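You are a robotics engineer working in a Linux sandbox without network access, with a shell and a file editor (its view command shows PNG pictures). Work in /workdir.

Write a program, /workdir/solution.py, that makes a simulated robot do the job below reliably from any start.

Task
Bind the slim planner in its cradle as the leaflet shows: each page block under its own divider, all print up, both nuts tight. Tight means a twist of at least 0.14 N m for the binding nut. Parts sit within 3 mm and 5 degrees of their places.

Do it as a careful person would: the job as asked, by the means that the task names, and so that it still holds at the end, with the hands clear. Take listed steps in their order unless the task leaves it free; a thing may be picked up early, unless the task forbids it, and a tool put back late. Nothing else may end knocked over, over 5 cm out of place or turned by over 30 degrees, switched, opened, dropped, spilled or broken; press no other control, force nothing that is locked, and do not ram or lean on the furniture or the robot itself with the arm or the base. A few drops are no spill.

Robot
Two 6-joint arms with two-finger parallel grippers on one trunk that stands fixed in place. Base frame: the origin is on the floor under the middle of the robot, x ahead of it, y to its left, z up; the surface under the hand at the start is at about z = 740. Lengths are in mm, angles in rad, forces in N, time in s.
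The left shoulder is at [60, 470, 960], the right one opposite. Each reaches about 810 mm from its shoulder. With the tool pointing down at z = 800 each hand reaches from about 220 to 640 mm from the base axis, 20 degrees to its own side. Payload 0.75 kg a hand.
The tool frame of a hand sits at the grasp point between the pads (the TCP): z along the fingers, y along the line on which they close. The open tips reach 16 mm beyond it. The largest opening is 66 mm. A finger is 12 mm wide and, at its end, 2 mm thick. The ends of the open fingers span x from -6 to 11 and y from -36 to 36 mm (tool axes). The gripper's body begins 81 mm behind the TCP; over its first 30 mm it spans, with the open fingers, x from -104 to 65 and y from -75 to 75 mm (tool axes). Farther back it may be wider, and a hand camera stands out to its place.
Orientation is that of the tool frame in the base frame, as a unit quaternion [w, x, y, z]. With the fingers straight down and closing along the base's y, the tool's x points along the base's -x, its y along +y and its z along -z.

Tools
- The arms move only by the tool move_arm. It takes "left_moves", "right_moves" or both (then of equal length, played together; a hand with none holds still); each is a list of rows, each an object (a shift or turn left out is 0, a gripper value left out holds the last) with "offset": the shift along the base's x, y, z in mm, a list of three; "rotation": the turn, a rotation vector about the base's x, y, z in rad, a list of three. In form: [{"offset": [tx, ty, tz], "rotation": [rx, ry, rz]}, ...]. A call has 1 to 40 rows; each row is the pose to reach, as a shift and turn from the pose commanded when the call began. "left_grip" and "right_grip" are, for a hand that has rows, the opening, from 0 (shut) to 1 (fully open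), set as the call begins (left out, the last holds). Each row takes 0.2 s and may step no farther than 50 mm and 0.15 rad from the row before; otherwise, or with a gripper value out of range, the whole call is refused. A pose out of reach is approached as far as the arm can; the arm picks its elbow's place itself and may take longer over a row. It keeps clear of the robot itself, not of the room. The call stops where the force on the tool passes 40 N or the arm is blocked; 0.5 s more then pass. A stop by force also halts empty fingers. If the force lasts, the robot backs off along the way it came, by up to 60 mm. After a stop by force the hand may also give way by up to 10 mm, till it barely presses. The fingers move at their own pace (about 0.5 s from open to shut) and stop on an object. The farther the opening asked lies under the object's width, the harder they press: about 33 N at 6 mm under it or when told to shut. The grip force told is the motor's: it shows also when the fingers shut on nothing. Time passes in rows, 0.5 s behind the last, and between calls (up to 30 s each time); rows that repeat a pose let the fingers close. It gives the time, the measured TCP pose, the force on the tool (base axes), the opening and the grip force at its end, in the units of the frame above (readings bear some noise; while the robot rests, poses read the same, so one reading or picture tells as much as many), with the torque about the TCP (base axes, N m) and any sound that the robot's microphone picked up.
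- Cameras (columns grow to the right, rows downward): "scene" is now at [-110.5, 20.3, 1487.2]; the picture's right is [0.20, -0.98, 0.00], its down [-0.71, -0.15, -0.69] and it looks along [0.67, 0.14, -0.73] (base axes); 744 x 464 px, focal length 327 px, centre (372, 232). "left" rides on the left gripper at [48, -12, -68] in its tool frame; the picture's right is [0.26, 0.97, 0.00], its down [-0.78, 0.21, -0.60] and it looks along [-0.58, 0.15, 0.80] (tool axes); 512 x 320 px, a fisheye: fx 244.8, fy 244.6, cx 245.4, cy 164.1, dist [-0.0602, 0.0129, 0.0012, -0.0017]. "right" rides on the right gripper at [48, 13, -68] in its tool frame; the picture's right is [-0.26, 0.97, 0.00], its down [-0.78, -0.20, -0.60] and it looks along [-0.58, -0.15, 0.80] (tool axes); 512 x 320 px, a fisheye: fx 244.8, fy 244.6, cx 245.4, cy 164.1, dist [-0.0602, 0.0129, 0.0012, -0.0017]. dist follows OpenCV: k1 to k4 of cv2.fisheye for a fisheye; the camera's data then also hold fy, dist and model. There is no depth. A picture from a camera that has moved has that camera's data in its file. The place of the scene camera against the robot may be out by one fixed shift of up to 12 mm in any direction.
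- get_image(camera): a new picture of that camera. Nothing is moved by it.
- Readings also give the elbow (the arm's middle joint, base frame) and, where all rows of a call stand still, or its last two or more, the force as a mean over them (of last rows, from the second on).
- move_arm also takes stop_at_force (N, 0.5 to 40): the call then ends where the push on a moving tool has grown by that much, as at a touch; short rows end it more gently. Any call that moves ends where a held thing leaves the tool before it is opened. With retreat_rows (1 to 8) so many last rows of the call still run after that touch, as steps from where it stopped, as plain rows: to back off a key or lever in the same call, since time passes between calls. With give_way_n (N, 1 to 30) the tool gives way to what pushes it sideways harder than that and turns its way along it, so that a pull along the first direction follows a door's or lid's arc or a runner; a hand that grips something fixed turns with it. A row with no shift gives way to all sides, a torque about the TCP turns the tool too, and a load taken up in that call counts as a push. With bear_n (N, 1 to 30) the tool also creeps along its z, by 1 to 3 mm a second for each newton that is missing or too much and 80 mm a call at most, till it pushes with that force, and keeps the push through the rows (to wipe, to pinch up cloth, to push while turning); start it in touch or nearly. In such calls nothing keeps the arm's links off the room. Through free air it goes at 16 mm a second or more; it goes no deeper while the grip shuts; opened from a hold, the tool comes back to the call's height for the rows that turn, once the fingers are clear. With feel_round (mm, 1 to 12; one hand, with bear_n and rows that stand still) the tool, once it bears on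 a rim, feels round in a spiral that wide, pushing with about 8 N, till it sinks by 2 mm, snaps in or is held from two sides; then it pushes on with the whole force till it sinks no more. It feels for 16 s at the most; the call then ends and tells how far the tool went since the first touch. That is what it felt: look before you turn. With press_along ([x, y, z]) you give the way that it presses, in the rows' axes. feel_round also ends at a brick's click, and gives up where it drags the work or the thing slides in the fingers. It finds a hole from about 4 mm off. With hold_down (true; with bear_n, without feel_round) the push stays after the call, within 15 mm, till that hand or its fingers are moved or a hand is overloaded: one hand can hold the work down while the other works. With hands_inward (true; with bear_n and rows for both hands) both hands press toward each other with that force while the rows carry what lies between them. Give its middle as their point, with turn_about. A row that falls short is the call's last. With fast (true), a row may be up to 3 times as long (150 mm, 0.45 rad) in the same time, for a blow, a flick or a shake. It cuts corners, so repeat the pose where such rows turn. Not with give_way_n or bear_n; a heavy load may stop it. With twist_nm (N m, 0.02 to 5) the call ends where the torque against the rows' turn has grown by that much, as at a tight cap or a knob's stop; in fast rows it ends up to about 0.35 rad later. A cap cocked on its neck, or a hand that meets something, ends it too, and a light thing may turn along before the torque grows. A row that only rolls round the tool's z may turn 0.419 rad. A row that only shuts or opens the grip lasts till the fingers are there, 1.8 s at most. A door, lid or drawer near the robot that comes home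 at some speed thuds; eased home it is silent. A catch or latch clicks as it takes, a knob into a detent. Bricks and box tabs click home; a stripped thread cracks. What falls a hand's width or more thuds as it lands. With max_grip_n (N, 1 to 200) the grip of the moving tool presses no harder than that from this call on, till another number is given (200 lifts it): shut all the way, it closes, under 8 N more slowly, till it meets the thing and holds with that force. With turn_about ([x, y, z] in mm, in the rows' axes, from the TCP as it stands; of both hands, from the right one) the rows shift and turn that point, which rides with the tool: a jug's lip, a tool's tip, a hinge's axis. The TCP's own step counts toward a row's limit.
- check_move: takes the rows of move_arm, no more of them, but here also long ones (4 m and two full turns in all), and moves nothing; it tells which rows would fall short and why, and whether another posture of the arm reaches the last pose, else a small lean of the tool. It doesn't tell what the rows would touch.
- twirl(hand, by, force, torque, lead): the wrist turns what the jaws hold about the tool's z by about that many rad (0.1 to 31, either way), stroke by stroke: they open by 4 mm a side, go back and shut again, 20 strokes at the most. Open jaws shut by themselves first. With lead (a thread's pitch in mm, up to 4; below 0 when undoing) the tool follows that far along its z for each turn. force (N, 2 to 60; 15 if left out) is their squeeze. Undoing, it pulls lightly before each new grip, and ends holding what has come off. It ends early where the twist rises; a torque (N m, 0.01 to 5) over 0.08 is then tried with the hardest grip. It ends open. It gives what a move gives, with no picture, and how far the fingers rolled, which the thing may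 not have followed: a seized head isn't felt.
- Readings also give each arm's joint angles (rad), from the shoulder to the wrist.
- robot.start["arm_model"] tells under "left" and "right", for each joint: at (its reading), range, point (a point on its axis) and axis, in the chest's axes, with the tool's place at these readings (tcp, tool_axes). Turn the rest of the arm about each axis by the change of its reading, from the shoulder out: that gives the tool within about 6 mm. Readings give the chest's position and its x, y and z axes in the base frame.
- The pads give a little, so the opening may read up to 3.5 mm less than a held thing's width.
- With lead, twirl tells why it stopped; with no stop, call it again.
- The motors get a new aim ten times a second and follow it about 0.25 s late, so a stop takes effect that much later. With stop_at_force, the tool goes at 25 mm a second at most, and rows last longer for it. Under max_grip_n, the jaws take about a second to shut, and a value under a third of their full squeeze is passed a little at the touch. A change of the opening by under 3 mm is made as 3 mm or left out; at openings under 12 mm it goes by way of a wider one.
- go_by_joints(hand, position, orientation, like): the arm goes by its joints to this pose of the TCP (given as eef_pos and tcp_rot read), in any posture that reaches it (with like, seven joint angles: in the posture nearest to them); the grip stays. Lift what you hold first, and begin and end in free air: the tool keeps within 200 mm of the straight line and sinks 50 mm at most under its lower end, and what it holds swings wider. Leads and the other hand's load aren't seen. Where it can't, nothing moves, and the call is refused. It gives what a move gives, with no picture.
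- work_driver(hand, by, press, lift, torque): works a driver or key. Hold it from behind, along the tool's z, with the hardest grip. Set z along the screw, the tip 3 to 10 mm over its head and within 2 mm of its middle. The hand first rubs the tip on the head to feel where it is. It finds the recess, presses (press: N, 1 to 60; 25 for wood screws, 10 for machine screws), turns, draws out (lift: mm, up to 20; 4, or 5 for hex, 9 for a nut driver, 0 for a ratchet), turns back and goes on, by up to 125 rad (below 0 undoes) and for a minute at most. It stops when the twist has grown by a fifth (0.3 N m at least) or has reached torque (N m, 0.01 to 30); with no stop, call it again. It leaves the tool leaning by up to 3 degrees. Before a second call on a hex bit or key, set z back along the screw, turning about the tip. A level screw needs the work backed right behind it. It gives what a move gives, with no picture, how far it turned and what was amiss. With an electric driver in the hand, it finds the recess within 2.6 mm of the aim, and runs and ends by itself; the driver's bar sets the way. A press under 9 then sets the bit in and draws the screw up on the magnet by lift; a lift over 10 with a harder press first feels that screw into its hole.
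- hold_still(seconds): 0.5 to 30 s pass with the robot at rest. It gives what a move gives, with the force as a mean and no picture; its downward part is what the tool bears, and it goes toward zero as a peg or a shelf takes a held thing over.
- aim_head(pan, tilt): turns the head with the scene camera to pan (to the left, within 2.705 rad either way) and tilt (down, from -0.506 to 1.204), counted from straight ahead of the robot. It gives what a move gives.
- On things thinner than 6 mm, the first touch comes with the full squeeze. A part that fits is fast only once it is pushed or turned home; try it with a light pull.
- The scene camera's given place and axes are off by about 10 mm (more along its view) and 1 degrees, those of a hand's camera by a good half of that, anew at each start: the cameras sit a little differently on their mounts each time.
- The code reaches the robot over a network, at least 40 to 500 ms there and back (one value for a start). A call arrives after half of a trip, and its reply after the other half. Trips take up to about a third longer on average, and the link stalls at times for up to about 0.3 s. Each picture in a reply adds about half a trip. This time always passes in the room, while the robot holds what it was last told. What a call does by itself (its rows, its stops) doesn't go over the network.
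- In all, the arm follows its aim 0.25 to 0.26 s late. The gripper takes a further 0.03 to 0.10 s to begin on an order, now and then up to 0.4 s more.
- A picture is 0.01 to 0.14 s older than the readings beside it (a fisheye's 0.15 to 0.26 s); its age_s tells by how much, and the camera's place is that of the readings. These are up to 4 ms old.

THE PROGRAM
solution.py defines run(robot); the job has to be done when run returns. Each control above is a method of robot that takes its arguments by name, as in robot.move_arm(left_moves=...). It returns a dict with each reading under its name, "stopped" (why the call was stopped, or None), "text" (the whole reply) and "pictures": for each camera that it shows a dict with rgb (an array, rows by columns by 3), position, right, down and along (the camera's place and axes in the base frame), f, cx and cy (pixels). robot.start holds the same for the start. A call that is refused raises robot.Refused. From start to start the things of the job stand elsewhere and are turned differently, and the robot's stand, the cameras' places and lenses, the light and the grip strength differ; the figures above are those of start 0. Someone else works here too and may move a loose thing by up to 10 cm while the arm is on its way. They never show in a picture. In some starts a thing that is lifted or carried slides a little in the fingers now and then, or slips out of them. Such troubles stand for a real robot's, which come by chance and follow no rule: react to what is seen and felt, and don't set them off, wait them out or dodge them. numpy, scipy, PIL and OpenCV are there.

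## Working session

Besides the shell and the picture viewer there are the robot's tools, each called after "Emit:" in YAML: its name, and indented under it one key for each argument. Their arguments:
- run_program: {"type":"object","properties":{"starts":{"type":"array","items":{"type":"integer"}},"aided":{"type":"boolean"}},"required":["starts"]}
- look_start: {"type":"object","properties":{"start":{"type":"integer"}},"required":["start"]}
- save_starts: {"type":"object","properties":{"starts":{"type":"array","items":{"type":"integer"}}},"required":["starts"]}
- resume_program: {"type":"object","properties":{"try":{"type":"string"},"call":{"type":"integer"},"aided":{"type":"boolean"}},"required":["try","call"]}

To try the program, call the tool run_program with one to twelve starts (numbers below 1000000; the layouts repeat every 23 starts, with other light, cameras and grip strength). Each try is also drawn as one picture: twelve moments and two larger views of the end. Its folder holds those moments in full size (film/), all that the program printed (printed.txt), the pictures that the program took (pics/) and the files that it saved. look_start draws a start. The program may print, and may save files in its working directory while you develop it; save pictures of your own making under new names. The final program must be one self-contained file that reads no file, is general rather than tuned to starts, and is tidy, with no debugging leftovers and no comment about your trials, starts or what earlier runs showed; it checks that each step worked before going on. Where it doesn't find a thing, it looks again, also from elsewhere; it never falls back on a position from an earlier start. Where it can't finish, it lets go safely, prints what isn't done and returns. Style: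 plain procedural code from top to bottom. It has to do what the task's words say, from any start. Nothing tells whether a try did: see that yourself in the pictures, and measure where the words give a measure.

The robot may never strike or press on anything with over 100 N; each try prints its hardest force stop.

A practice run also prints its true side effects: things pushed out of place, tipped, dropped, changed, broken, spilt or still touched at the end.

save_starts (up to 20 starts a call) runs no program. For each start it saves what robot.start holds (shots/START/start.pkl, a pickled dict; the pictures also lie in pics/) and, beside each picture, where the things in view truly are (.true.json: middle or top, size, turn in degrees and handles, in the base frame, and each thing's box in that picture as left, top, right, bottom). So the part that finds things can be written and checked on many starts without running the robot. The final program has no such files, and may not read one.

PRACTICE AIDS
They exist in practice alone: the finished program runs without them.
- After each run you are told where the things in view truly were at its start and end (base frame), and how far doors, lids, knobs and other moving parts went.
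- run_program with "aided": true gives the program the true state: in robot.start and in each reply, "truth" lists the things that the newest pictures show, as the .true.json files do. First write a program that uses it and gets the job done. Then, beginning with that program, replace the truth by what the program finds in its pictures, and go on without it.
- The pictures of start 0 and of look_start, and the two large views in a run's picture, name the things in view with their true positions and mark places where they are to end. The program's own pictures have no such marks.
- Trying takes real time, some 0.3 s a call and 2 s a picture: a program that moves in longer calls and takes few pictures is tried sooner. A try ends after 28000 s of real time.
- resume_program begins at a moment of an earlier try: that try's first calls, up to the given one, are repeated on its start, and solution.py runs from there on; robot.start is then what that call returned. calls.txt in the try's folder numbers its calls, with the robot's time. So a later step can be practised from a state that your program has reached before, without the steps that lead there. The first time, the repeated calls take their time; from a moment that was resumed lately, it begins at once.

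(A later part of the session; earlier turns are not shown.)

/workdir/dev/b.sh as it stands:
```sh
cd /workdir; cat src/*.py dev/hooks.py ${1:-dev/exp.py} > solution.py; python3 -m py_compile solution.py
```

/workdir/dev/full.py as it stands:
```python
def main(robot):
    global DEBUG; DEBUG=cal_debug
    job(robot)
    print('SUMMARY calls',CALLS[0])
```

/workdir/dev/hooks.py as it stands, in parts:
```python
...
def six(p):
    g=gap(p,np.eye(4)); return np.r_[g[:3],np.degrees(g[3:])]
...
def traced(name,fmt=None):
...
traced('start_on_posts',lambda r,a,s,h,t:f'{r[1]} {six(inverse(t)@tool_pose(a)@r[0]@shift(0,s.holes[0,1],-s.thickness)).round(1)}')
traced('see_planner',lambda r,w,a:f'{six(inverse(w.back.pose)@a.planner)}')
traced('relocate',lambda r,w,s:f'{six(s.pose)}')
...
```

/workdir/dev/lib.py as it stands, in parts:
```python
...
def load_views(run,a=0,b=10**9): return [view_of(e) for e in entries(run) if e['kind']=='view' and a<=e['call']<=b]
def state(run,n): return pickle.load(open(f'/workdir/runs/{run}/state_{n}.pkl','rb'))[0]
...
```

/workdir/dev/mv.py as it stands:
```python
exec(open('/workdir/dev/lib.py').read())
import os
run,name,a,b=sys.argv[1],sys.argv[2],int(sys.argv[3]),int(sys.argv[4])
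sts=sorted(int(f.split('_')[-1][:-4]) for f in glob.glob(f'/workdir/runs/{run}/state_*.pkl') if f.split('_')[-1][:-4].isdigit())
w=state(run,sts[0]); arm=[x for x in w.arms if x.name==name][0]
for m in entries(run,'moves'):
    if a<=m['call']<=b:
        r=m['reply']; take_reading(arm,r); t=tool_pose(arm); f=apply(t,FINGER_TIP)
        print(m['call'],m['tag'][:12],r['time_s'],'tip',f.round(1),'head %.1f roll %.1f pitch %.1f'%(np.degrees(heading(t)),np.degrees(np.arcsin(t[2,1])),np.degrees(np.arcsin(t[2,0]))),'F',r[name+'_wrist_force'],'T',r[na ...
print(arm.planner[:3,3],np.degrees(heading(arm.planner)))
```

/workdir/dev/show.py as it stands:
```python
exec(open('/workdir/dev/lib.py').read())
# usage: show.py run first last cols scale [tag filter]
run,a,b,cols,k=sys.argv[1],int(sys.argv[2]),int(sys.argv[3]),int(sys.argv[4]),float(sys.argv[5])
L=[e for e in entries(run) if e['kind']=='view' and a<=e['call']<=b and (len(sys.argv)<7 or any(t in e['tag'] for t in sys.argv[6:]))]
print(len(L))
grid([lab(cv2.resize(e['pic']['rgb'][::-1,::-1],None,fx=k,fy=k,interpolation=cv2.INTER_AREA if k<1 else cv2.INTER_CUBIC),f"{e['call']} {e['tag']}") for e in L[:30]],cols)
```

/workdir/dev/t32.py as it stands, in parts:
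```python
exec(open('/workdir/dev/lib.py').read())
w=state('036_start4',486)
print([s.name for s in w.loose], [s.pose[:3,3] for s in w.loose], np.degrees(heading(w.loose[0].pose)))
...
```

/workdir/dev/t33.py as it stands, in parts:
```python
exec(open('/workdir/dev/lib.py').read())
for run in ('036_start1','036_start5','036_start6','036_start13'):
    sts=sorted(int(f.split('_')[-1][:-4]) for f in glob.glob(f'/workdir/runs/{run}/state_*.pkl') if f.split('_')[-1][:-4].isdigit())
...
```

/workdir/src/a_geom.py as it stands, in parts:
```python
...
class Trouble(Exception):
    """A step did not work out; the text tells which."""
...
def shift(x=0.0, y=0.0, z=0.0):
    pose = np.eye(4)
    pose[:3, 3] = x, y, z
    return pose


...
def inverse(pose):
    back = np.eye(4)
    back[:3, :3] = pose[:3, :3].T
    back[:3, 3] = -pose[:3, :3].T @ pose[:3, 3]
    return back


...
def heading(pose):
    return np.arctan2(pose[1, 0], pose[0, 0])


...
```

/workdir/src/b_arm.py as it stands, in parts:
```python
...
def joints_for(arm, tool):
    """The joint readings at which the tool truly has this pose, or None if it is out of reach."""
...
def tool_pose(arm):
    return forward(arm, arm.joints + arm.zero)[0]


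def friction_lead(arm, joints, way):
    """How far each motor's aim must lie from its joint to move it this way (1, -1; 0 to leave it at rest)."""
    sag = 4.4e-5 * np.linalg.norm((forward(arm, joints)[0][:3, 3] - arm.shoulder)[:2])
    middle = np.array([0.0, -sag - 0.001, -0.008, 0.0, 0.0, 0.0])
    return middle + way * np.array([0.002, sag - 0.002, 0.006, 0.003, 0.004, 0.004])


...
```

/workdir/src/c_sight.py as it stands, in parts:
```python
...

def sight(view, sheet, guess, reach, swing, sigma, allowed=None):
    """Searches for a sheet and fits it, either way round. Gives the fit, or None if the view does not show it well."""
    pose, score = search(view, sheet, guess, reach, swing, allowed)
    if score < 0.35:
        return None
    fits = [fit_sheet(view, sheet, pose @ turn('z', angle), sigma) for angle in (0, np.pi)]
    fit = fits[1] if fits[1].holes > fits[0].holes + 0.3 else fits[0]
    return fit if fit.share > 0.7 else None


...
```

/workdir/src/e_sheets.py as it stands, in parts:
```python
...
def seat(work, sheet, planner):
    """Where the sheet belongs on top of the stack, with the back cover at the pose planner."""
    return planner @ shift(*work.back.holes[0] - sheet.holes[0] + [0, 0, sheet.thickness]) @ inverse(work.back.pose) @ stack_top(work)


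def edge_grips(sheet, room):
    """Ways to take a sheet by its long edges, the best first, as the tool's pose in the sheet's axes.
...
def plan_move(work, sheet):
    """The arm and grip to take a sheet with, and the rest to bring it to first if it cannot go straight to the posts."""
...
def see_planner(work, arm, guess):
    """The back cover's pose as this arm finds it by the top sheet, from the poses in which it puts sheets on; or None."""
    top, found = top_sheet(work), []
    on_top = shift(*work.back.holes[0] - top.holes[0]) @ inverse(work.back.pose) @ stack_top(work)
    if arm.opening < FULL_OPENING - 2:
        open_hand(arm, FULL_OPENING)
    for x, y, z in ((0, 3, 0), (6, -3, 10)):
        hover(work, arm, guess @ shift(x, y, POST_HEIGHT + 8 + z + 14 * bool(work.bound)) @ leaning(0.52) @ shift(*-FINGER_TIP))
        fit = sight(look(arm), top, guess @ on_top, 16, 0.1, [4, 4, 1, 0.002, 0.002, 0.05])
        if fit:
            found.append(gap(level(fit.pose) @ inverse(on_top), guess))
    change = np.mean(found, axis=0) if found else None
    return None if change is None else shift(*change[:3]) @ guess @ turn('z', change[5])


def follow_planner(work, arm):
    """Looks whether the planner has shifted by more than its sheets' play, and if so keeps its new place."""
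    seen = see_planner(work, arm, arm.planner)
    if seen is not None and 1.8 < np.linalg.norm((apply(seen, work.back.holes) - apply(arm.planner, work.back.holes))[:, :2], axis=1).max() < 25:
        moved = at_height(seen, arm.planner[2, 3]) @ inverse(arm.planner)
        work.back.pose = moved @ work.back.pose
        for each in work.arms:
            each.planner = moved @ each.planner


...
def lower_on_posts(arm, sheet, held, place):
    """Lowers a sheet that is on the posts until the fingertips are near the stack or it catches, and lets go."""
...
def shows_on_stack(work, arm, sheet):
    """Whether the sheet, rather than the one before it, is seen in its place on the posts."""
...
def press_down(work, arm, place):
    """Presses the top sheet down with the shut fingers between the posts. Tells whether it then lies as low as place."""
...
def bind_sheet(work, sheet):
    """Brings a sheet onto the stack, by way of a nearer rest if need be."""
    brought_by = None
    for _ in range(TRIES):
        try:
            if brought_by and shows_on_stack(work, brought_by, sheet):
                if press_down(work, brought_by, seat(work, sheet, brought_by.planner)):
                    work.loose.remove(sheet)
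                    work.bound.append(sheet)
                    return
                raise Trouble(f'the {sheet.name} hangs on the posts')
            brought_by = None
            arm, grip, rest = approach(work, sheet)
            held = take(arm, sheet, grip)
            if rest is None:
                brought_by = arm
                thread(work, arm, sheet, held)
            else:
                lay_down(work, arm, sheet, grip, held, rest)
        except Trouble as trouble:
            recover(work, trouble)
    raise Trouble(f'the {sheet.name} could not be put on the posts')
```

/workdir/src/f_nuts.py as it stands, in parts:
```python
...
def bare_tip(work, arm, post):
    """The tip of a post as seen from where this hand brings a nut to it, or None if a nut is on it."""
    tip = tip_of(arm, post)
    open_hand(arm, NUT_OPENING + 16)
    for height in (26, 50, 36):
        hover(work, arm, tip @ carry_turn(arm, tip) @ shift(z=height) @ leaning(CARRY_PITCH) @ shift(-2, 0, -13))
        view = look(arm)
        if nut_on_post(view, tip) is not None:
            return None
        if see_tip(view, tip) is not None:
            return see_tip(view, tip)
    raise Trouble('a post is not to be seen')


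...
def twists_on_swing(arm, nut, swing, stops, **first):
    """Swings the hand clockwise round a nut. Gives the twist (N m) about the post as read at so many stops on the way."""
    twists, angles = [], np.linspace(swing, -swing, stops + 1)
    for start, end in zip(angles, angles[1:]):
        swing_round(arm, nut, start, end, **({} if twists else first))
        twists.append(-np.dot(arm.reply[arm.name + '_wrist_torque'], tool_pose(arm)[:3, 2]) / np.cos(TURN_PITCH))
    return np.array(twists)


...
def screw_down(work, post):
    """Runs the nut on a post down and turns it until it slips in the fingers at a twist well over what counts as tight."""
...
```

```bash
cd /workdir && python3 - <<'E'
p='src/c_sight.py'; s=open(p).read()
s=s.replace("def sight(view, sheet, guess, reach, swing, sigma, allowed=None):","def sight(view, sheet, guess, reach, swing, sigma, allowed=None, least=0.7):").replace("return fit if fit.share > 0.7 else None","return fit if fit.share > least else None")
open(p,'w').write(s)
p='src/e_sheets.py'; s=open(p).read()
s=s.replace("[4, 4, 1, 0.002, 0.002, 0.05])\n        if fit:","[4, 4, 1, 0.002, 0.002, 0.05], least=0.5 if work.bound else 0.7)\n        if fit and np.cos(heading(fit.pose) - heading(guess)) > 0:")
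s=s.replace("if seen is not None and 1.8 < np","if seen is not None and 2.2 < np")
s=s.replace("""                raise Trouble(f'the {sheet.name} hangs on the posts')
            brought_by = None
""","""                raise Trouble(f'the {sheet.name} hangs on the posts')
            if brought_by:
                follow_planner(work, brought_by)
            brought_by = None
""")
open(p,'w').write(s)
p='src/f_nuts.py'; s=open(p).read()
s=s.replace("    raise Trouble('a post is not to be seen')","    follow_planner(work, arm)\n    raise Trouble('a post is not to be seen')")
open(p,'w').write(s)
p='dev/hooks.py'; s=open(p).read()
s=s.replace("traced('see_planner',lambda r,w,a:f'{six(inverse(w.back.pose)@a.planner)}')","traced('see_planner',lambda r,w,a,g:f'{None if r is None else six(inverse(g)@r)}')")
open(p,'w').write(s)
E
cat > dev/fake.py <<'E'
exec(open('/workdir/dev/lib.py').read())
class Refused(Exception): pass
class Fake:
    Refused=Refused
    def __init__(s,w): s.w=w; s.n=0; s.grip={a.name:a.opening for a in w.arms}
w=state('036_start5',787)
N=[0]
def send(arm,aims,**k):
    N[0]+=1
    for a in aims: assert a is not None and np.isfinite(a).all()
    arm.aim=aims[-1]; mid=friction_lead(arm,arm.aim,0); half=friction_lead(arm,arm.aim,1)-mid
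    arm.joints=np.clip(arm.joints,arm.aim-mid-half,arm.aim-mid+half)
    g=k.get(arm.name+'_grip')
    if g is not None: arm.opening=max(g*66,HELD[0])
    arm.reply[arm.name+'_wrist_torque']=[0,0,0.3*(N[0]>120)]
HELD=[19]
V=load_views('036_start5',700,790)
def look(arm):
    return V[-1]
def order(*a,**k): pass
DEBUG=True
try: screw_down(w,w.back.holes[1])
except Trouble as t: print('T',t)
print(N)
w=state('036_start5',130); arm=w.arms[0]; sh=w.loose[0]; arm,grip,rest=plan_move(w,sh); print(arm.name,rest is None)
grip=edge_grips(sh,14)[0]; held=inverse(grip); place=seat(w,sh,arm.planner); arm.joints=joints_for(arm,shift(z=36)@place@grip); arm.aim=arm.joints
def see_held(a,s,h): print((tool_pose(a)@h-place)[:3,3]); return h
lower_on_posts(arm,sh,held,place); print((tool_pose(arm)@held-place)[:3,3])
print(shows_on_stack(w,arm,sh)); print(press_down(w,arm,place)); print(press_down(w,w.arms[1],place))
w=state('036_start4',486); print(plan_move(w,w.loose[0])[1:])
E
python3 dev/fake.py 2>&1 | cut -c1-200 | tail -32
```

```text
   on post [-3.3 -2.5 -0.8] 0.33 0.22
   stroke 0 0.0 -0.0;   stroke 1 0.0 -0.0;   on post [-3.3 -2.5 -0.8] 0.33 0.22
   stroke 2 0.0 -0.0;   stroke 3 0.0 -0.0;   on post [-3.3 -2.5 -0.8] 0.33 0.22
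   stroke 4 0.0 -0.0;   stroke 5 0.0 -0.0;   on post [-3.3 -2.5 -0.8] 0.33 0.22
   stroke 6 0.0 -0.0;   stroke 7 0.0 -0.0;   on post [-3.3 -2.5 -0.8] 0.33 0.22
   stroke 8 0.0 -0.0;   stroke 9 0.0 -0.0;   on post [-3.3 -2.5 -0.8] 0.33 0.22
   stroke 10 0.0 -0.0;   stroke 11 0.0 -0.0;   on post [-3.3 -2.5 -0.8] 0.33 0.22
   stroke 12 0.0 -0.0;   stroke 13 0.0 -0.0;   on post [-3.3 -2.5 -0.8] 0.33 0.22
   stroke 14 0.0 -0.0;   stroke 15 0.0 -0.0;   on post [-3.3 -2.5 -0.8] 0.33 0.22
   stroke 16 0.0 -0.0;   stroke 17 0.0 -0.0;   on post [-3.3 -2.5 -0.8] 0.33 0.22
   stroke 18 0.0 -0.0;   stroke 19 0.0 -0.0;   on post [-3.3 -2.5 -0.8] 0.33 0.22
   stroke 20 0.0 -0.0;   stroke 21 0.0 -0.0;   on post [-3.3 -2.5 -0.8] 0.33 0.22
   stroke 22 0.0 -0.0;   stroke 23 0.0 -0.0;   on post [-3.3 -2.5 -0.8] 0.33 0.22
   stroke 24 0.0 -0.0;   stroke 25 0.0 0.3;   on post [-3.3 -2.5 -0.8] 0.33 0.22
   stroke 26 0.0 0.3;   on post [-3.3 -2.5 -0.8] 0.33 0.22
[136]
right True
[ 0.26  0.38 25.6 ]
[ 0.34  0.5  15.36]
[0.46 0.7  5.53]
   on stack pink block [-12.    -6.    40.    -0.13] 0.0 0.54 False
   touch -14.7
True
   touch -14.7
True
(array([[-0.87,  0.  , -0.5 , 59.95],
       [ 0.08,  0.99, -0.14,  2.21],
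       [ 0.49, -0.16, -0.86,  5.12],
       [ 0.  ,  0.  ,  0.  ,  1.  ]]), array([[ -1.  ,  -0.01,   0.  , 485.14],
       [  0.01,  -1.  ,   0.  , 208.4 ],
       [  0.  ,   0.  ,   1.  , 763.17],
       [  0.  ,   0.  ,   0.  ,   1.  ]]))
```

```bash
cd /workdir && sh dev/b.sh dev/full.py && df -h . | tail -1
```

```text
/dev/vda        252G  3.1G   79G   4% /
```

Emit:
run_program:
  starts: [7,8,9,10,12,14,16,17,18,4,15,19]
  aided: true

```text
start 7: the program ran to its end; ended at 2008 s after 1313 calls; force stops 0; side effects: none; picture: runs/039_start7/film.png
truly, at the start (base frame, mm): page block middle [480.0, -207.0, 760.0], turned -90.0 degrees; tab divider middle [480.0, 299.0, 758.0], turned -90.0 degrees; page block middle [622.0, 270.0, 760.0], turned 0.0 degrees; tab divider middle [480.0, -121.0, 758.0], turned -90.0 degrees; page block middle [480.0, 213.0, 760.0], turned -90.0 degrees; tab divider middle [480.0, -301.0, 758.0], turned -90.0 degrees; page block middle [622.0, 80.0, 760.0], turned 0.0 degrees; tab divider middle [480.0, 119.0, 758.0], turned -90.0 degrees; planner front cover middle [625.0, -110.0, 758.0], turned 0.0 degrees; binding nut middle [594.0, -236.0, 754.0], turned -164.0 degrees; binding nut middle [584.0, -325.0, 754.0], turned 124.0 degrees; planner back cover middle [485.0, 0.0, 788.0], turned -90.0 degrees; binding board middle [525.0, 0.0, 753.0], turned -90.0 degrees
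truly, at the end (base frame, mm): page block middle [487.0, 4.0, 769.0], turned -90.0 degrees; tab divider middle [487.0, 0.0, 774.0], turned -90.0 degrees; page block middle [487.0, 4.0, 778.0], turned -90.0 degrees; tab divider middle [487.0, 0.0, 783.0], turned -90.0 degrees; page block middle [487.0, 4.0, 787.0], turned -90.0 degrees; tab divider middle [487.0, 0.0, 792.0], turned -90.0 degrees; page block middle [487.0, 4.0, 796.0], turned -90.0 degrees; tab divider middle [487.0, 0.0, 801.0], turned -90.0 degrees; planner front cover middle [486.0, 0.0, 803.0], turned -90.0 degrees; binding nut middle [537.0, 21.0, 810.0], turned 179.0 degrees; binding nut middle [437.0, 21.0, 810.0], turned 57.0 degrees; caddy middle [335.0, -730.0, 757.0], turned -90.0 degrees; burnisher middle [185.0, -690.0, 752.0], turned -86.0 degrees
.
The planner is bound.
SUMMARY calls 1313
END calls 1313 rss 220 cpu 53 wall 5990 recoveries 1

start 8: the program ran to its end; ended at 1690 s after 1085 calls; force stops 0; side effects: none; picture: runs/039_start8/film.png
truly, at the start (base frame, mm): page block middle [480.0, -206.0, 760.0], turned -90.0 degrees; tab divider middle [480.0, 300.0, 758.0], turned -90.0 degrees; page block middle [621.0, 270.0, 760.0], turned 0.0 degrees; tab divider middle [480.0, -120.0, 758.0], turned -90.0 degrees; page block middle [480.0, 214.0, 760.0], turned -90.0 degrees; tab divider middle [480.0, -300.0, 758.0], turned -90.0 degrees; page block middle [621.0, 80.0, 760.0], turned 0.0 degrees; tab divider middle [480.0, 120.0, 758.0], turned -90.0 degrees; planner front cover middle [625.0, -110.0, 758.0], turned 0.0 degrees; binding nut middle [579.0, -235.0, 754.0], turned -85.0 degrees; binding nut middle [503.0, -372.0, 754.0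], turned -102.0 degrees; planner back cover middle [485.0, 0.0, 788.0], turned -90.0 degrees; binding board middle [525.0, 0.0, 753.0], turned -90.0 degrees
truly, at the end (base frame, mm): page block middle [486.0, 2.0, 769.0], turned -91.0 degrees; tab divider middle [486.0, -2.0, 774.0], turned -91.0 degrees; page block middle [485.0, 2.0, 778.0], turned -91.0 degrees; tab divider middle [486.0, -1.0, 783.0], turned -90.0 degrees; page block middle [486.0, 3.0, 787.0], turned -90.0 degrees; tab divider middle [486.0, -1.0, 792.0], turned -91.0 degrees; page block middle [486.0, 3.0, 796.0], turned -91.0 degrees; tab divider middle [486.0, -1.0, 801.0], turned -90.0 degrees; planner front cover middle [485.0, -1.0, 803.0], turned -90.0 degrees; binding nut middle [536.0, 20.0, 810.0], turned -172.0 degrees; binding nut middle [436.0, 21.0, 810.0], turned 153.0 degrees; caddy middle [335.0, -730.0, 757.0], turned -90.0 degrees; burnisher middle [185.0, -690.0, 752.0], turned -86.0 degrees
The planner is bound.
SUMMARY calls 1085
END calls 1085 rss 219 cpu 46 wall 4507 recoveries 0

start 9: the program ran to its end; ended at 1855 s after 1139 calls; force stops 0; side effects: none; picture: runs/039_start9/film.png
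truly, at the start (base frame, mm): page block middle [480.0, -207.0, 760.0], turned -90.0 degrees; tab divider middle [480.0, 299.0, 758.0], turned -90.0 degrees; page block middle [622.0, 270.0, 760.0], turned 0.0 degrees; tab divider middle [480.0, -121.0, 758.0], turned -90.0 degrees; page block middle [480.0, 213.0, 760.0], turned -90.0 degrees; tab divider middle [480.0, -301.0, 758.0], turned -90.0 degrees; page block middle [622.0, 80.0, 760.0], turned 0.0 degrees; tab divider middle [480.0, 119.0, 758.0], turned -90.0 degrees; planner front cover middle [625.0, -110.0, 758.0], turned 0.0 degrees; binding nut middle [645.0, -298.0, 754.0], turned 48.0 degrees; binding nut middle [528.0, -362.0, 754.0], turned -156.0 degrees; planner back cover middle [485.0, 0.0, 788.0], turned -90.0 degrees; binding board middle [525.0, 0.0, 753.0], turned -90.0 degrees
truly, at the end (base frame, mm): page block middle [484.0, 4.0, 769.0], turned -91.0 degrees; tab divider middle [484.0, 0.0, 774.0], turned -91.0 degrees; page block middle [485.0, 4.0, 778.0], turned -91.0 degrees; tab divider middle [484.0, 0.0, 783.0], turned -91.0 degrees; page block middle [484.0, 4.0, 787.0], turned -91.0 degrees; tab divider middle [484.0, 0.0, 792.0], turned -91.0 degrees; page block middle [485.0, 4.0, 796.0], turned -91.0 degrees; tab divider middle [485.0, 0.0, 801.0], turned -90.0 degrees; planner front cover middle [484.0, 0.0, 803.0], turned -90.0 degrees; binding nut middle [535.0, 21.0, 810.0], turned 56.0 degrees; binding nut middle [435.0, 21.0, 810.0], turned -93.0 degrees; caddy middle [335.0, -730.0, 757.0], turned -90.0 degrees; burnisher middle [185.0, -690.0, 752.0], turned -86.0 degrees
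.
The planner is bound.
SUMMARY calls 1139
END calls 1139 rss 222 cpu 53 wall 5066 recoveries 1

start 10: the program ran to its end; ended at 2533 s after 1455 calls; force stops 0; side effects: none; picture: runs/039_start10/film.png
truly, at the start (base frame, mm): page block middle [480.0, -207.0, 760.0], turned -90.0 degrees; tab divider middle [480.0, 299.0, 758.0], turned -90.0 degrees; page block middle [622.0, 270.0, 760.0], turned 0.0 degrees; tab divider middle [480.0, -121.0, 758.0], turned -90.0 degrees; page block middle [480.0, 213.0, 760.0], turned -90.0 degrees; tab divider middle [480.0, -301.0, 758.0], turned -90.0 degrees; page block middle [622.0, 80.0, 760.0], turned 0.0 degrees; tab divider middle [480.0, 119.0, 758.0], turned -90.0 degrees; planner front cover middle [625.0, -110.0, 758.0], turned 0.0 degrees; binding nut middle [587.0, -226.0, 754.0], turned -59.0 degrees; binding nut middle [514.0, -360.0, 754.0], turned 106.0 degrees; planner back cover middle [485.0, 0.0, 788.0], turned -90.0 degrees; binding board middle [525.0, 0.0, 753.0], turned -90.0 degrees
truly, at the end (base frame, mm): page block middle [494.0, -8.0, 769.0], turned -90.0 degrees; tab divider middle [494.0, -12.0, 774.0], turned -90.0 degrees; page block middle [494.0, -8.0, 778.0], turned -90.0 degrees; tab divider middle [494.0, -12.0, 783.0], turned -90.0 degrees; page block middle [494.0, -8.0, 787.0], turned -90.0 degrees; tab divider middle [494.0, -12.0, 792.0], turned -90.0 degrees; page block middle [494.0, -8.0, 796.0], turned -90.0 degrees; tab divider middle [493.0, -11.0, 801.0], turned -90.0 degrees; planner front cover middle [494.0, -11.0, 803.0], turned -90.0 degrees; binding nut middle [544.0, 10.0, 810.0], turned -133.0 degrees; binding nut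 middle [444.0, 10.0, 810.0], turned 40.0 degrees; caddy middle [335.0, -730.0, 757.0], turned -90.0 degrees; burnisher middle [185.0, -690.0, 752.0], turned -86.0 degrees
[1186] Trying again: the left arm did not get through: stopped in row 1 (left hand): the h
The planner is bound.
SUMMARY calls 1455
END calls 1455 rss 221 cpu 77 wall 5408 recoveries 1

start 12: the program ran to its end; ended at 1993 s after 1170 calls; force stops 0; side effects: none; picture: runs/039_start12/film.png
truly, at the start (base frame, mm): page block middle [480.0, -207.0, 760.0], turned -90.0 degrees; tab divider middle [480.0, 299.0, 758.0], turned -90.0 degrees; page block middle [622.0, 270.0, 760.0], turned 0.0 degrees; tab divider middle [480.0, -121.0, 758.0], turned -90.0 degrees; page block middle [480.0, 213.0, 760.0], turned -90.0 degrees; tab divider middle [480.0, -301.0, 758.0], turned -90.0 degrees; page block middle [622.0, 80.0, 760.0], turned 0.0 degrees; tab divider middle [480.0, 119.0, 758.0], turned -90.0 degrees; planner front cover middle [625.0, -110.0, 758.0], turned 0.0 degrees; binding nut middle [599.0, -395.0, 745.0], turned 58.0 degrees; binding nut middle [502.0, -374.0, 754.0], turned -118.0 degrees; planner back cover middle [485.0, 0.0, 788.0], turned -90.0 degrees; binding board middle [525.0, 0.0, 753.0], turned -90.0 degrees
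truly, at the end (base frame, mm): page block middle [487.0, 1.0, 769.0], turned -91.0 degrees; tab divider middle [487.0, -3.0, 774.0], turned -90.0 degrees; page block middle [487.0, 1.0, 778.0], turned -90.0 degrees; tab divider middle [488.0, -3.0, 783.0], turned -90.0 degrees; page block middle [487.0, 1.0, 787.0], turned -90.0 degrees; tab divider middle [488.0, -3.0, 792.0], turned -90.0 degrees; page block middle [487.0, 1.0, 796.0], turned -90.0 degrees; tab divider middle [488.0, -3.0, 801.0], turned -90.0 degrees; planner front cover middle [487.0, -2.0, 803.0], turned -90.0 degrees; binding nut middle [537.0, 18.0, 810.0], turned -54.0 degrees; binding nut middle [437.0, 19.0, 810.0], turned -48.0 degrees; caddy middle [335.0, -730.0, 757.0], turned -90.0 degrees; burnisher middle [185.0, -690.0, 752.0], turned -86.0 degrees
.
The planner is bound.
SUMMARY calls 1170
END calls 1170 rss 222 cpu 50 wall 5258 recoveries 1

start 14: the program ran to its end; ended at 1886 s after 1127 calls; force stops 0; side effects: none; picture: runs/039_start14/film.png
truly, at the start (base frame, mm): page block middle [480.0, -207.0, 760.0], turned -90.0 degrees; tab divider middle [480.0, 299.0, 758.0], turned -90.0 degrees; page block middle [622.0, 270.0, 760.0], turned 0.0 degrees; tab divider middle [480.0, -121.0, 758.0], turned -90.0 degrees; page block middle [480.0, 213.0, 760.0], turned -90.0 degrees; tab divider middle [480.0, -301.0, 758.0], turned -90.0 degrees; page block middle [622.0, 80.0, 760.0], turned 0.0 degrees; tab divider middle [480.0, 119.0, 758.0], turned -90.0 degrees; planner front cover middle [625.0, -110.0, 758.0], turned 0.0 degrees; binding nut middle [624.0, -370.0, 754.0], turned 63.0 degrees; binding nut middle [578.0, -393.0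, 745.0], turned -103.0 degrees; planner back cover middle [485.0, 0.0, 788.0], turned -90.0 degrees; binding board middle [525.0, 0.0, 753.0], turned -90.0 degrees
truly, at the end (base frame, mm): page block middle [485.0, 3.0, 769.0], turned -91.0 degrees; tab divider middle [486.0, -1.0, 774.0], turned -91.0 degrees; page block middle [485.0, 3.0, 778.0], turned -91.0 degrees; tab divider middle [486.0, -1.0, 783.0], turned -90.0 degrees; page block middle [486.0, 3.0, 787.0], turned -90.0 degrees; tab divider middle [486.0, -1.0, 792.0], turned -90.0 degrees; page block middle [485.0, 3.0, 796.0], turned -90.0 degrees; tab divider middle [486.0, 0.0, 801.0], turned -90.0 degrees; planner front cover middle [485.0, 0.0, 803.0], turned -90.0 degrees; binding nut middle [436.0, 21.0, 810.0], turned 108.0 degrees; binding nut middle [536.0, 20.0, 810.0], turned 146.0 degrees; caddy middle [335.0, -730.0, 757.0], turned -90.0 degrees; burnisher middle [185.0, -690.0, 752.0], turned -86.0 degrees
The planner is bound.
SUMMARY calls 1127
END calls 1127 rss 220 cpu 49 wall 5765 recoveries 0

start 16: the program ran to its end; ended at 492 s after 378 calls; force stops 0; side effects: none; picture: runs/039_start16/film.png
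truly, at the start (base frame, mm): page block middle [480.0, -206.0, 760.0], turned -90.0 degrees; tab divider middle [480.0, 300.0, 758.0], turned -90.0 degrees; page block middle [621.0, 270.0, 760.0], turned 0.0 degrees; tab divider middle [480.0, -120.0, 758.0], turned -90.0 degrees; page block middle [480.0, 214.0, 760.0], turned -90.0 degrees; tab divider middle [480.0, -300.0, 758.0], turned -90.0 degrees; page block middle [621.0, 80.0, 760.0], turned 0.0 degrees; tab divider middle [480.0, 120.0, 758.0], turned -90.0 degrees; planner front cover middle [625.0, -110.0, 758.0], turned 0.0 degrees; binding nut middle [517.0, -365.0, 754.0], turned -26.0 degrees; binding nut middle [590.0, -321.0, 754.0], turned 114.0 degrees; planner back cover middle [485.0, 0.0, 788.0], turned -90.0 degrees; binding board middle [525.0, 0.0, 753.0], turned -90.0 degrees
truly, at the end (base frame, mm): page block middle [486.0, 3.0, 769.0], turned -90.0 degrees; tab divider middle [486.0, -1.0, 774.0], turned -90.0 degrees; page block middle [489.0, 7.0, 799.0], turned -90.0 degrees; tab divider middle [480.0, -120.0, 758.0], turned -90.0 degrees; page block middle [480.0, 214.0, 760.0], turned -90.0 degrees; tab divider middle [480.0, -300.0, 758.0], turned -90.0 degrees; page block middle [622.0, 80.0, 760.0], turned 0.0 degrees; tab divider middle [480.0, 120.0, 758.0], turned -90.0 degrees; planner front cover middle [625.0, -110.0, 758.0], turned 0.0 degrees; binding nut middle [590.0, -321.0, 754.0], turned 114.0 degrees; planner back cover middle [486.0, 0.0, 788.0], turned -90.0 degrees; binding board middle [525.0, 0.0, 753.0], turned -90.0 degrees; planner leaflet middle [809.0, 35.0, 873.0], turned -88.0 degrees
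.
.
.
.
.
[378] ABORT no grip reaches the yellow block
END calls 378 rss 221 cpu 32 wall 714 recoveries 6

start 17: the program ran to its end; ended at 553 s after 373 calls; force stops 0; side effects: none; picture: runs/039_start17/film.png
truly, at the start (base frame, mm): page block middle [480.0, -207.0, 760.0], turned -90.0 degrees; tab divider middle [480.0, 299.0, 758.0], turned -90.0 degrees; page block middle [622.0, 270.0, 760.0], turned 0.0 degrees; tab divider middle [480.0, -121.0, 758.0], turned -90.0 degrees; page block middle [480.0, 213.0, 760.0], turned -90.0 degrees; tab divider middle [480.0, -301.0, 758.0], turned -90.0 degrees; page block middle [622.0, 80.0, 760.0], turned 0.0 degrees; tab divider middle [480.0, 119.0, 758.0], turned -90.0 degrees; planner front cover middle [625.0, -110.0, 758.0], turned 0.0 degrees; binding nut middle [603.0, -240.0, 754.0], turned -130.0 degrees; binding nut middle [581.0, -368.0, 754.0], turned 169.0 degrees; planner back cover middle [485.0, 0.0, 788.0], turned -90.0 degrees; binding board middle [525.0, 0.0, 753.0], turned -90.0 degrees
truly, at the end (base frame, mm): page block middle [486.0, 4.0, 769.0], turned -90.0 degrees; tab divider middle [486.0, 1.0, 794.0], turned -96.0 degrees; page block middle [622.0, 270.0, 760.0], turned 0.0 degrees; tab divider middle [480.0, -121.0, 758.0], turned -90.0 degrees; page block middle [480.0, 213.0, 760.0], turned -90.0 degrees; tab divider middle [480.0, -301.0, 758.0], turned -90.0 degrees; page block middle [622.0, 80.0, 760.0], turned 0.0 degrees; tab divider middle [480.0, 119.0, 758.0], turned -90.0 degrees; planner front cover middle [625.0, -110.0, 758.0], turned 0.0 degrees; binding nut middle [603.0, -240.0, 754.0], turned -130.0 degrees; binding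 nut middle [581.0, -368.0, 754.0], turned 169.0 degrees; planner back cover middle [485.0, 0.0, 788.0], turned -90.0 degrees; binding board middle [525.0, 0.0, 753.0], turned -90.0 degrees; planner leaflet middle [793.0, 74.0, 873.0], turned -91.0 degrees; caddy middle [335.0, -730.0, 757.0], turned -90.0 degrees; burnisher middle [185.0, -690.0, 752.0], turned -86.0 degrees
.
.
.
.
.
[373] ABORT no grip reaches the pink divider
END calls 373 rss 221 cpu 39 wall 727 recoveries 6

start 18: the program ran to its end; ended at 2359 s after 1417 calls; force stops 0; side effects: none; picture: runs/039_start18/film.png
truly, at the start (base frame, mm): page block middle [480.0, -207.0, 760.0], turned -90.0 degrees; tab divider middle [480.0, 299.0, 758.0], turned -90.0 degrees; page block middle [622.0, 270.0, 760.0], turned 0.0 degrees; tab divider middle [480.0, -121.0, 758.0], turned -90.0 degrees; page block middle [480.0, 213.0, 760.0], turned -90.0 degrees; tab divider middle [480.0, -301.0, 758.0], turned -90.0 degrees; page block middle [622.0, 80.0, 760.0], turned 0.0 degrees; tab divider middle [480.0, 119.0, 758.0], turned -90.0 degrees; planner front cover middle [625.0, -110.0, 758.0], turned 0.0 degrees; binding nut middle [665.0, -245.0, 754.0], turned 103.0 degrees; binding nut middle [501.0, -374.0, 754.0], turned -111.0 degrees; planner back cover middle [485.0, 0.0, 788.0], turned -90.0 degrees; binding board middle [525.0, 0.0, 753.0], turned -90.0 degrees; planner leaflet middle [803.0, 24.0, 873.0], turned -89.0 degrees
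truly, at the end (base frame, mm): page block middle [486.0, 2.0, 769.0], turned -90.0 degrees; tab divider middle [486.0, -2.0, 774.0], turned -90.0 degrees; page block middle [486.0, 2.0, 778.0], turned -90.0 degrees; tab divider middle [486.0, -1.0, 783.0], turned -90.0 degrees; page block middle [486.0, 3.0, 787.0], turned -90.0 degrees; tab divider middle [486.0, -1.0, 792.0], turned -90.0 degrees; page block middle [486.0, 3.0, 796.0], turned -90.0 degrees; planner front cover middle [485.0, -1.0, 803.0], turned -90.0 degrees; binding nut middle [536.0, 20.0, 810.0], turned 62.0 degrees; binding nut middle [436.0, 20.0, 810.0], turned -22.0 degrees; caddy middle [335.0, -730.0, 757.0], turned -90.0 degrees; burnisher middle [185.0, -690.0, 752.0], turned -86.0 degrees
The planner is bound.
SUMMARY calls 1417
END calls 1417 rss 220 cpu 61 wall 5257 recoveries 0

start 4: the program ran to its end; ended at 1962 s after 1157 calls; force stops 0; side effects: none; picture: runs/039_start4/film.png
truly, at the start (base frame, mm): page block middle [480.0, -207.0, 760.0], turned -90.0 degrees; tab divider middle [480.0, 299.0, 758.0], turned -90.0 degrees; page block middle [622.0, 270.0, 760.0], turned 0.0 degrees; tab divider middle [480.0, -121.0, 758.0], turned -90.0 degrees; page block middle [480.0, 213.0, 760.0], turned -90.0 degrees; tab divider middle [480.0, -301.0, 758.0], turned -90.0 degrees; page block middle [622.0, 80.0, 760.0], turned 0.0 degrees; tab divider middle [480.0, 119.0, 758.0], turned -90.0 degrees; planner front cover middle [625.0, -110.0, 758.0], turned 0.0 degrees; binding nut middle [685.0, -305.0, 745.0], turned -14.0 degrees; binding nut middle [645.0, -360.0, 754.0], turned 16.0 degrees; planner back cover middle [485.0, 0.0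, 788.0], turned -90.0 degrees; binding board middle [525.0, 0.0, 753.0], turned -90.0 degrees
truly, at the end (base frame, mm): page block middle [491.0, -2.0, 769.0], turned -91.0 degrees; tab divider middle [491.0, -6.0, 774.0], turned -91.0 degrees; page block middle [491.0, -2.0, 778.0], turned -91.0 degrees; tab divider middle [491.0, -6.0, 783.0], turned -91.0 degrees; page block middle [490.0, -2.0, 787.0], turned -91.0 degrees; tab divider middle [491.0, -6.0, 792.0], turned -91.0 degrees; page block middle [490.0, -2.0, 796.0], turned -91.0 degrees; tab divider middle [492.0, -6.0, 801.0], turned -90.0 degrees; planner front cover middle [491.0, -5.0, 803.0], turned -90.0 degrees; binding nut middle [541.0, 15.0, 810.0], turned -44.0 degrees; binding nut middle [441.0, 16.0, 810.0], turned 37.0 degrees; caddy middle [335.0, -730.0, 757.0], turned -90.0 degrees; burnisher middle [185.0, -690.0, 752.0], turned -86.0 degrees
The planner is bound.
SUMMARY calls 1157
END calls 1157 rss 222 cpu 48 wall 4893 recoveries 0

start 15: the program ran to its end; ended at 2873 s after 1536 calls; force stops 0; side effects: none; picture: runs/039_start15/film.png
truly, at the start (base frame, mm): page block middle [480.0, -207.0, 760.0], turned -90.0 degrees; tab divider middle [480.0, 299.0, 758.0], turned -90.0 degrees; page block middle [622.0, 270.0, 760.0], turned 0.0 degrees; tab divider middle [480.0, -121.0, 758.0], turned -90.0 degrees; page block middle [480.0, 213.0, 760.0], turned -90.0 degrees; tab divider middle [480.0, -301.0, 758.0], turned -90.0 degrees; page block middle [622.0, 80.0, 760.0], turned 0.0 degrees; tab divider middle [480.0, 119.0, 758.0], turned -90.0 degrees; planner front cover middle [625.0, -110.0, 758.0], turned 0.0 degrees; binding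 nut middle [641.0, -285.0, 754.0], turned 50.0 degrees; binding nut middle [481.0, -392.0, 749.0], turned 1.0 degrees; planner back cover middle [485.0, 0.0, 788.0], turned -90.0 degrees; binding board middle [525.0, 0.0, 753.0], turned -90.0 degrees
truly, at the end (base frame, mm): page block middle [486.0, 4.0, 769.0], turned -90.0 degrees; tab divider middle [485.0, 0.0, 774.0], turned -90.0 degrees; page block middle [485.0, 4.0, 778.0], turned -90.0 degrees; tab divider middle [486.0, 0.0, 782.0], turned -90.0 degrees; page block middle [485.0, 3.0, 787.0], turned -90.0 degrees; tab divider middle [485.0, -1.0, 791.0], turned -90.0 degrees; page block middle [485.0, 3.0, 796.0], turned -90.0 degrees; tab divider middle [485.0, -1.0, 800.0], turned -90.0 degrees; planner front cover middle [485.0, 0.0, 803.0], turned -90.0 degrees; binding nut middle [535.0, 21.0, 814.0], turned 42.0 degrees; binding nut middle [481.0, -392.0, 749.0], turned 1.0 degrees; planner back cover middle [485.0, 0.0, 788.0], turned -90.0 degrees; binding board middle [525.0, 0.0, 753.0], turned -90.0 degrees; planner leaflet middle [812.0, 51.0, 873.0], turned -89.0 degrees; caddy middle [335.0, -730.0, 757.0], turned -90.0 degrees; burnisher middle [185.0, -690.0, 752.0], turned -86.0 degrees
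.
.
[1077] Trying again: no grip reaches a nut.
[1343] Trying again: no grip reaches a nut.
[1455] Trying again: no grip reaches a nut.
  [1536] find_nut [623.9  -69.58 757.88  46.99  47.45 -80.21]
[1536] ABORT no grip reaches a nut
END calls 1536 rss 221 cpu 123 wall 3286 recoveries 6

start 19: the program ran to its end; ended at 2040 s after 1282 calls; force stops 0; side effects: none; picture: runs/039_start19/film.png
truly, at the start (base frame, mm): page block middle [480.0, -207.0, 760.0], turned -90.0 degrees; tab divider middle [480.0, 299.0, 758.0], turned -90.0 degrees; page block middle [622.0, 270.0, 760.0], turned 0.0 degrees; tab divider middle [480.0, -121.0, 758.0], turned -90.0 degrees; page block middle [480.0, 213.0, 760.0], turned -90.0 degrees; tab divider middle [480.0, -301.0, 758.0], turned -90.0 degrees; page block middle [622.0, 80.0, 760.0], turned 0.0 degrees; tab divider middle [480.0, 119.0, 758.0], turned -90.0 degrees; planner front cover middle [625.0, -110.0, 758.0], turned 0.0 degrees; binding nut middle [659.0, -318.0, 754.0], turned 86.0 degrees; binding nut middle [562.0, -392.0, 749.0], turned 4.0 degrees; planner back cover middle [485.0, 0.0, 788.0], turned -90.0 degrees; binding board middle [525.0, 0.0, 753.0], turned -90.0 degrees; planner leaflet middle [803.0, 44.0, 873.0], turned -88.0 degrees
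truly, at the end (base frame, mm): page block middle [491.0, -2.0, 769.0], turned -90.0 degrees; tab divider middle [490.0, -6.0, 774.0], turned -90.0 degrees; page block middle [490.0, -3.0, 778.0], turned -90.0 degrees; tab divider middle [491.0, -6.0, 783.0], turned -90.0 degrees; page block middle [491.0, -2.0, 787.0], turned -90.0 degrees; tab divider middle [491.0, -6.0, 792.0], turned -90.0 degrees; page block middle [491.0, -2.0, 796.0], turned -90.0 degrees; tab divider middle [491.0, -6.0, 801.0], turned -90.0 degrees; planner front cover middle [490.0, -6.0, 803.0], turned -90.0 degrees; binding nut middle [540.0, 15.0, 810.0], turned 142.0 degrees; binding nut middle [440.0, 15.0, 810.0], turned 78.0 degrees; caddy middle [335.0, -730.0, 757.0], turned -90.0 degrees; burnisher middle [185.0, -690.0, 752.0], turned -86.0 degrees
The planner is bound.
SUMMARY calls 1282
END calls 1282 rss 222 cpu 50 wall 5328 recoveries 0
```

```bash
cd /workdir; for s in 16 17; do echo == $s; cut -c1-200 runs/039_start$s/trace.txt | sed 's/  */ /g' | tail -n +4 | head -32; done
```

```text
== 16
 [121] see_planner [-0.06 0.21 1.47 0. 0. -0.08]
 [130] see_planner [ 0.05 -0.28 -0.06 0. 0. 0.05]
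STATE 130 (244s) pink block
 [139] approach right tip [ 6. -9.5] rest None
 [157] start_on_posts True [-1. -1.2 -6.8 -0.9 -0.6 -0.2]
 on stack pink block [ 0. 0. 0. -0.] 0.87 0.08 touch 1.0
STATE 175 (335s) pink divider
 [184] approach left tip [ 6. -5.5] rest None
 [204] start_on_posts True [-1.6 1.2 -6.8 1.2 -0.4 0.1]
 on stack pink divider [-2. 0. 0. -0.] 0.7 0.12 touch -0.5
STATE 221 (430s) yellow block
 [231] approach left tip [-6. -9.5] rest [486. 303. -0.]
 [249] lay_down 
 [259] approach left tip [ 6. -9.5] rest None
[266] Trying again: the left arm did not get through: stopped in row 5 (left hand): the held thing left the tool; the commanded pose is now the measured one.
 on stack yellow block [12. -6. 0. -0.] 0.09 0.71 [284] see_planner [ 4.06 -0.9 6.26 0. 0. 0.55]
 [293] approach left tip [ 6. -9.5] rest None
 [318] start_on_posts slid [-0.5 -0.5 2. 4.7 -0.9 0.7] open 50.4
 [318] start_on_posts False [ 0.9 -1. 0.5 6.4 -1.2 0.2]
[329] Trying again: the left arm did not get through: stopped in row 2 (left hand): the held thing left the tool; the commanded pose is now the measured one.
 on stack yellow block [10. -6. 0. 0.] 0.51 0.3 [349] see_planner None
 [363] relocate [493.46 2.3 803.6 60.55 0.04 -0.05]
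[363] Trying again: no grip reaches the yellow block.
[368] Trying again: no grip reaches the yellow block.
[373] Trying again: no grip reaches the yellow block.
[378] ABORT no grip reaches the yellow block
END calls 378 rss 221 cpu 32 wall 714 recoveries 6
== 17
 [121] see_planner [-0.31 0.2 1.41 0. 0. 0.11]
 [130] see_planner [ 0.1 -0.16 1.06 0. 0. 0.05]
STATE 130 (231s) pink block
 [138] approach right tip [ 6. -9.5] rest None
 [155] start_on_posts True [-1.5 -1.4 -6.7 -1.1 0.9 -0.1]
 on stack pink block [ 0. 0. 0. -0.] 0.87 0.09 touch -0.8
STATE 173 (325s) pink divider
 [181] approach left tip [ 6. -5.5] rest None
[235] Trying again: the left arm did not get through: stopped in row 2 (left hand): the held thing left the tool; the commanded pose is now the measured one.
While letting go: the left arm did not get through: stopped in row 3 (left hand): the held thing left the tool; the commanded pose is now the measured one.
 on stack pink divider [-12. 2. 0. -0.] 0.63 0.18 [250] see_planner None
 [284] relocate [485.28 2.4 775.54 0.98 -0.4 179.74]
 [320] relocate [465.32 2.8 775.28 0.39 0.26 179.65]
 [355] relocate [469.1 2.35 770.09 0. 0. 179.75]
[355] Trying again: no grip reaches the pink divider.
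[359] Trying again: no grip reaches the pink divider.
[364] Trying again: no grip reaches the pink divider.
[368] Trying again: no grip reaches the pink divider.
[373] ABORT no grip reaches the pink divider
END calls 373 rss 221 cpu 39 wall 727 recoveries 6
```

```bash
cd /workdir && python3 dev/mv.py 039_start16 left 259 332 | cut -c1-140 | sed 's/  */ /g; s/ T \[[^]]*\]//' | awk 'NR<9 || NR>28'; python3 dev/show.py 039_start16 259 365 4 0.75
```

```text
260 353.7 tip [493.9 302.8 758.5] head 0.2 roll 0.2 pitch 29.7 F [0.1, -0.5, 2.0] 66.1 
261 354.8 tip [492.6 303.8 758. ] head -0.1 roll -0.3 pitch 29.4 F [-1.6, 1.4, -1.3] 66.1 
262 356.6 tip [493.5 303.6 758.4] head 0.2 roll -0.3 pitch 29.5 F [-1.2, 0.9, -0.7] 50.4 
263 357.8 tip [493.2 303.3 786.9] head 0.3 roll -0.4 pitch 29.5 F [2.3, -0.5, -3.7] 50.4 
266 361.9 tip [492.7 302.7 862.1] head 0.1 roll -0.4 pitch 29.4 F [0.3, 0.9, -0.4] 18.9 stopped in row 5 (left hand)
268 let_go 364.3 tip [497. 300.9 768.4] head 0.7 roll 0.2 pitch 30.1 F [-2.4, 0.7, 8.2] 0.0 
269 let_go 365.6 tip [497.1 299.1 768.7] head 0.7 roll 0.3 pitch 30.3 F [-1.8, 1.1, 0.1] 30.1 
270 let_go 367.3 tip [496.8 298.1 861.2] head 0.5 roll 0.2 pitch 30.2 F [-0.3, -0.7, -4.3] 30.1 
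307 start_on_pos 409.7 tip [500.1 0.3 817.2] head -0.2 roll -1.2 pitch 28.6 F [-6.5, 9.5, 0.9] 50.4 
308 start_on_pos 410.7 tip [501.9 1.8 818. ] head 0.2 roll -1.1 pitch 28.6 F [0.5, -1.0, -4.1] 50.4 
309 start_on_pos 411.7 tip [501.4 -1. 824.7] head 0.4 roll -0.3 pitch 28.5 F [8.8, -11.9, -1.5] 50.4 
310 start_on_pos 412.7 tip [500.7 0.5 818.3] head 0.3 roll -0.8 pitch 28.4 F [-2.3, 4.1, 1.3] 50.4 
311 start_on_pos 413.7 tip [502. 0.4 822.5] head 0.5 roll -0.9 pitch 28.6 F [-1.7, 2.4, -2.6] 50.4 
314 start_on_pos 416.2 tip [501.4 1.4 813.7] head -0.4 roll -1.6 pitch 28.8 F [3.9, -5.1, 8.0] 50.4 
315 start_on_pos 417.3 tip [501.7 1.4 812.1] head -0.7 roll -1.9 pitch 28.9 F [-4.1, 5.7, 9.9] 50.4 
316 start_on_pos 418.3 tip [502. 1. 810.9] head -1.1 roll -2.3 pitch 29.0 F [-8.0, 10.4, 10.3] 50.4 
319 421.0 tip [501.1 0.2 837.5] head 2.5 roll 4.3 pitch 27.6 F [8.4, -12.2, -2.8] 50.4 
322 start_on_pos 423.5 tip [502.9 0.2 817.2] head 2.2 roll 3.9 pitch 27.9 F [1.7, -1.6, 1.4] 50.4 
323 start_on_pos 424.5 tip [500.3 1.6 815.4] head 1.7 roll 3.6 pitch 27.3 F [6.4, -8.9, -3.1] 50.4 
324 start_on_pos 425.5 tip [501.5 -0.4 817.7] head 1.9 roll 4.1 pitch 27.5 F [-3.9, 5.1, -1.2] 50.4 
325 start_on_pos 426.6 tip [501.7 -0.4 818.9] head 2.4 roll 4.3 pitch 27.6 F [6.4, -8.1, -3.1] 50.4 
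328 start_on_pos 429.1 tip [501.2 0.9 812.5] head 2.1 roll 3.8 pitch 27.3 F [-3.0, 3.4, 7.7] 50.4 
329 start_on_pos 430.3 tip [498.9 3.2 797. ] head 1.5 roll 2.8 pitch 26.6 F [1.4, -1.5, 1.3] 37.8 stopped in row 2 (l
330 let_go 431.8 tip [501.9 -1.4 881.2] head 2.2 roll 4.2 pitch 27.5 F [0.2, -0.1, -3.0] 7.3 
332 let_go 435.5 tip [502.1 307.7 864.5] head 1.9 roll -0.0 pitch 30.2 F [6.0, -3.0, -1.9] 0.0 
[489.84 -0.81 770.74] -0.22800760419118127
18
```

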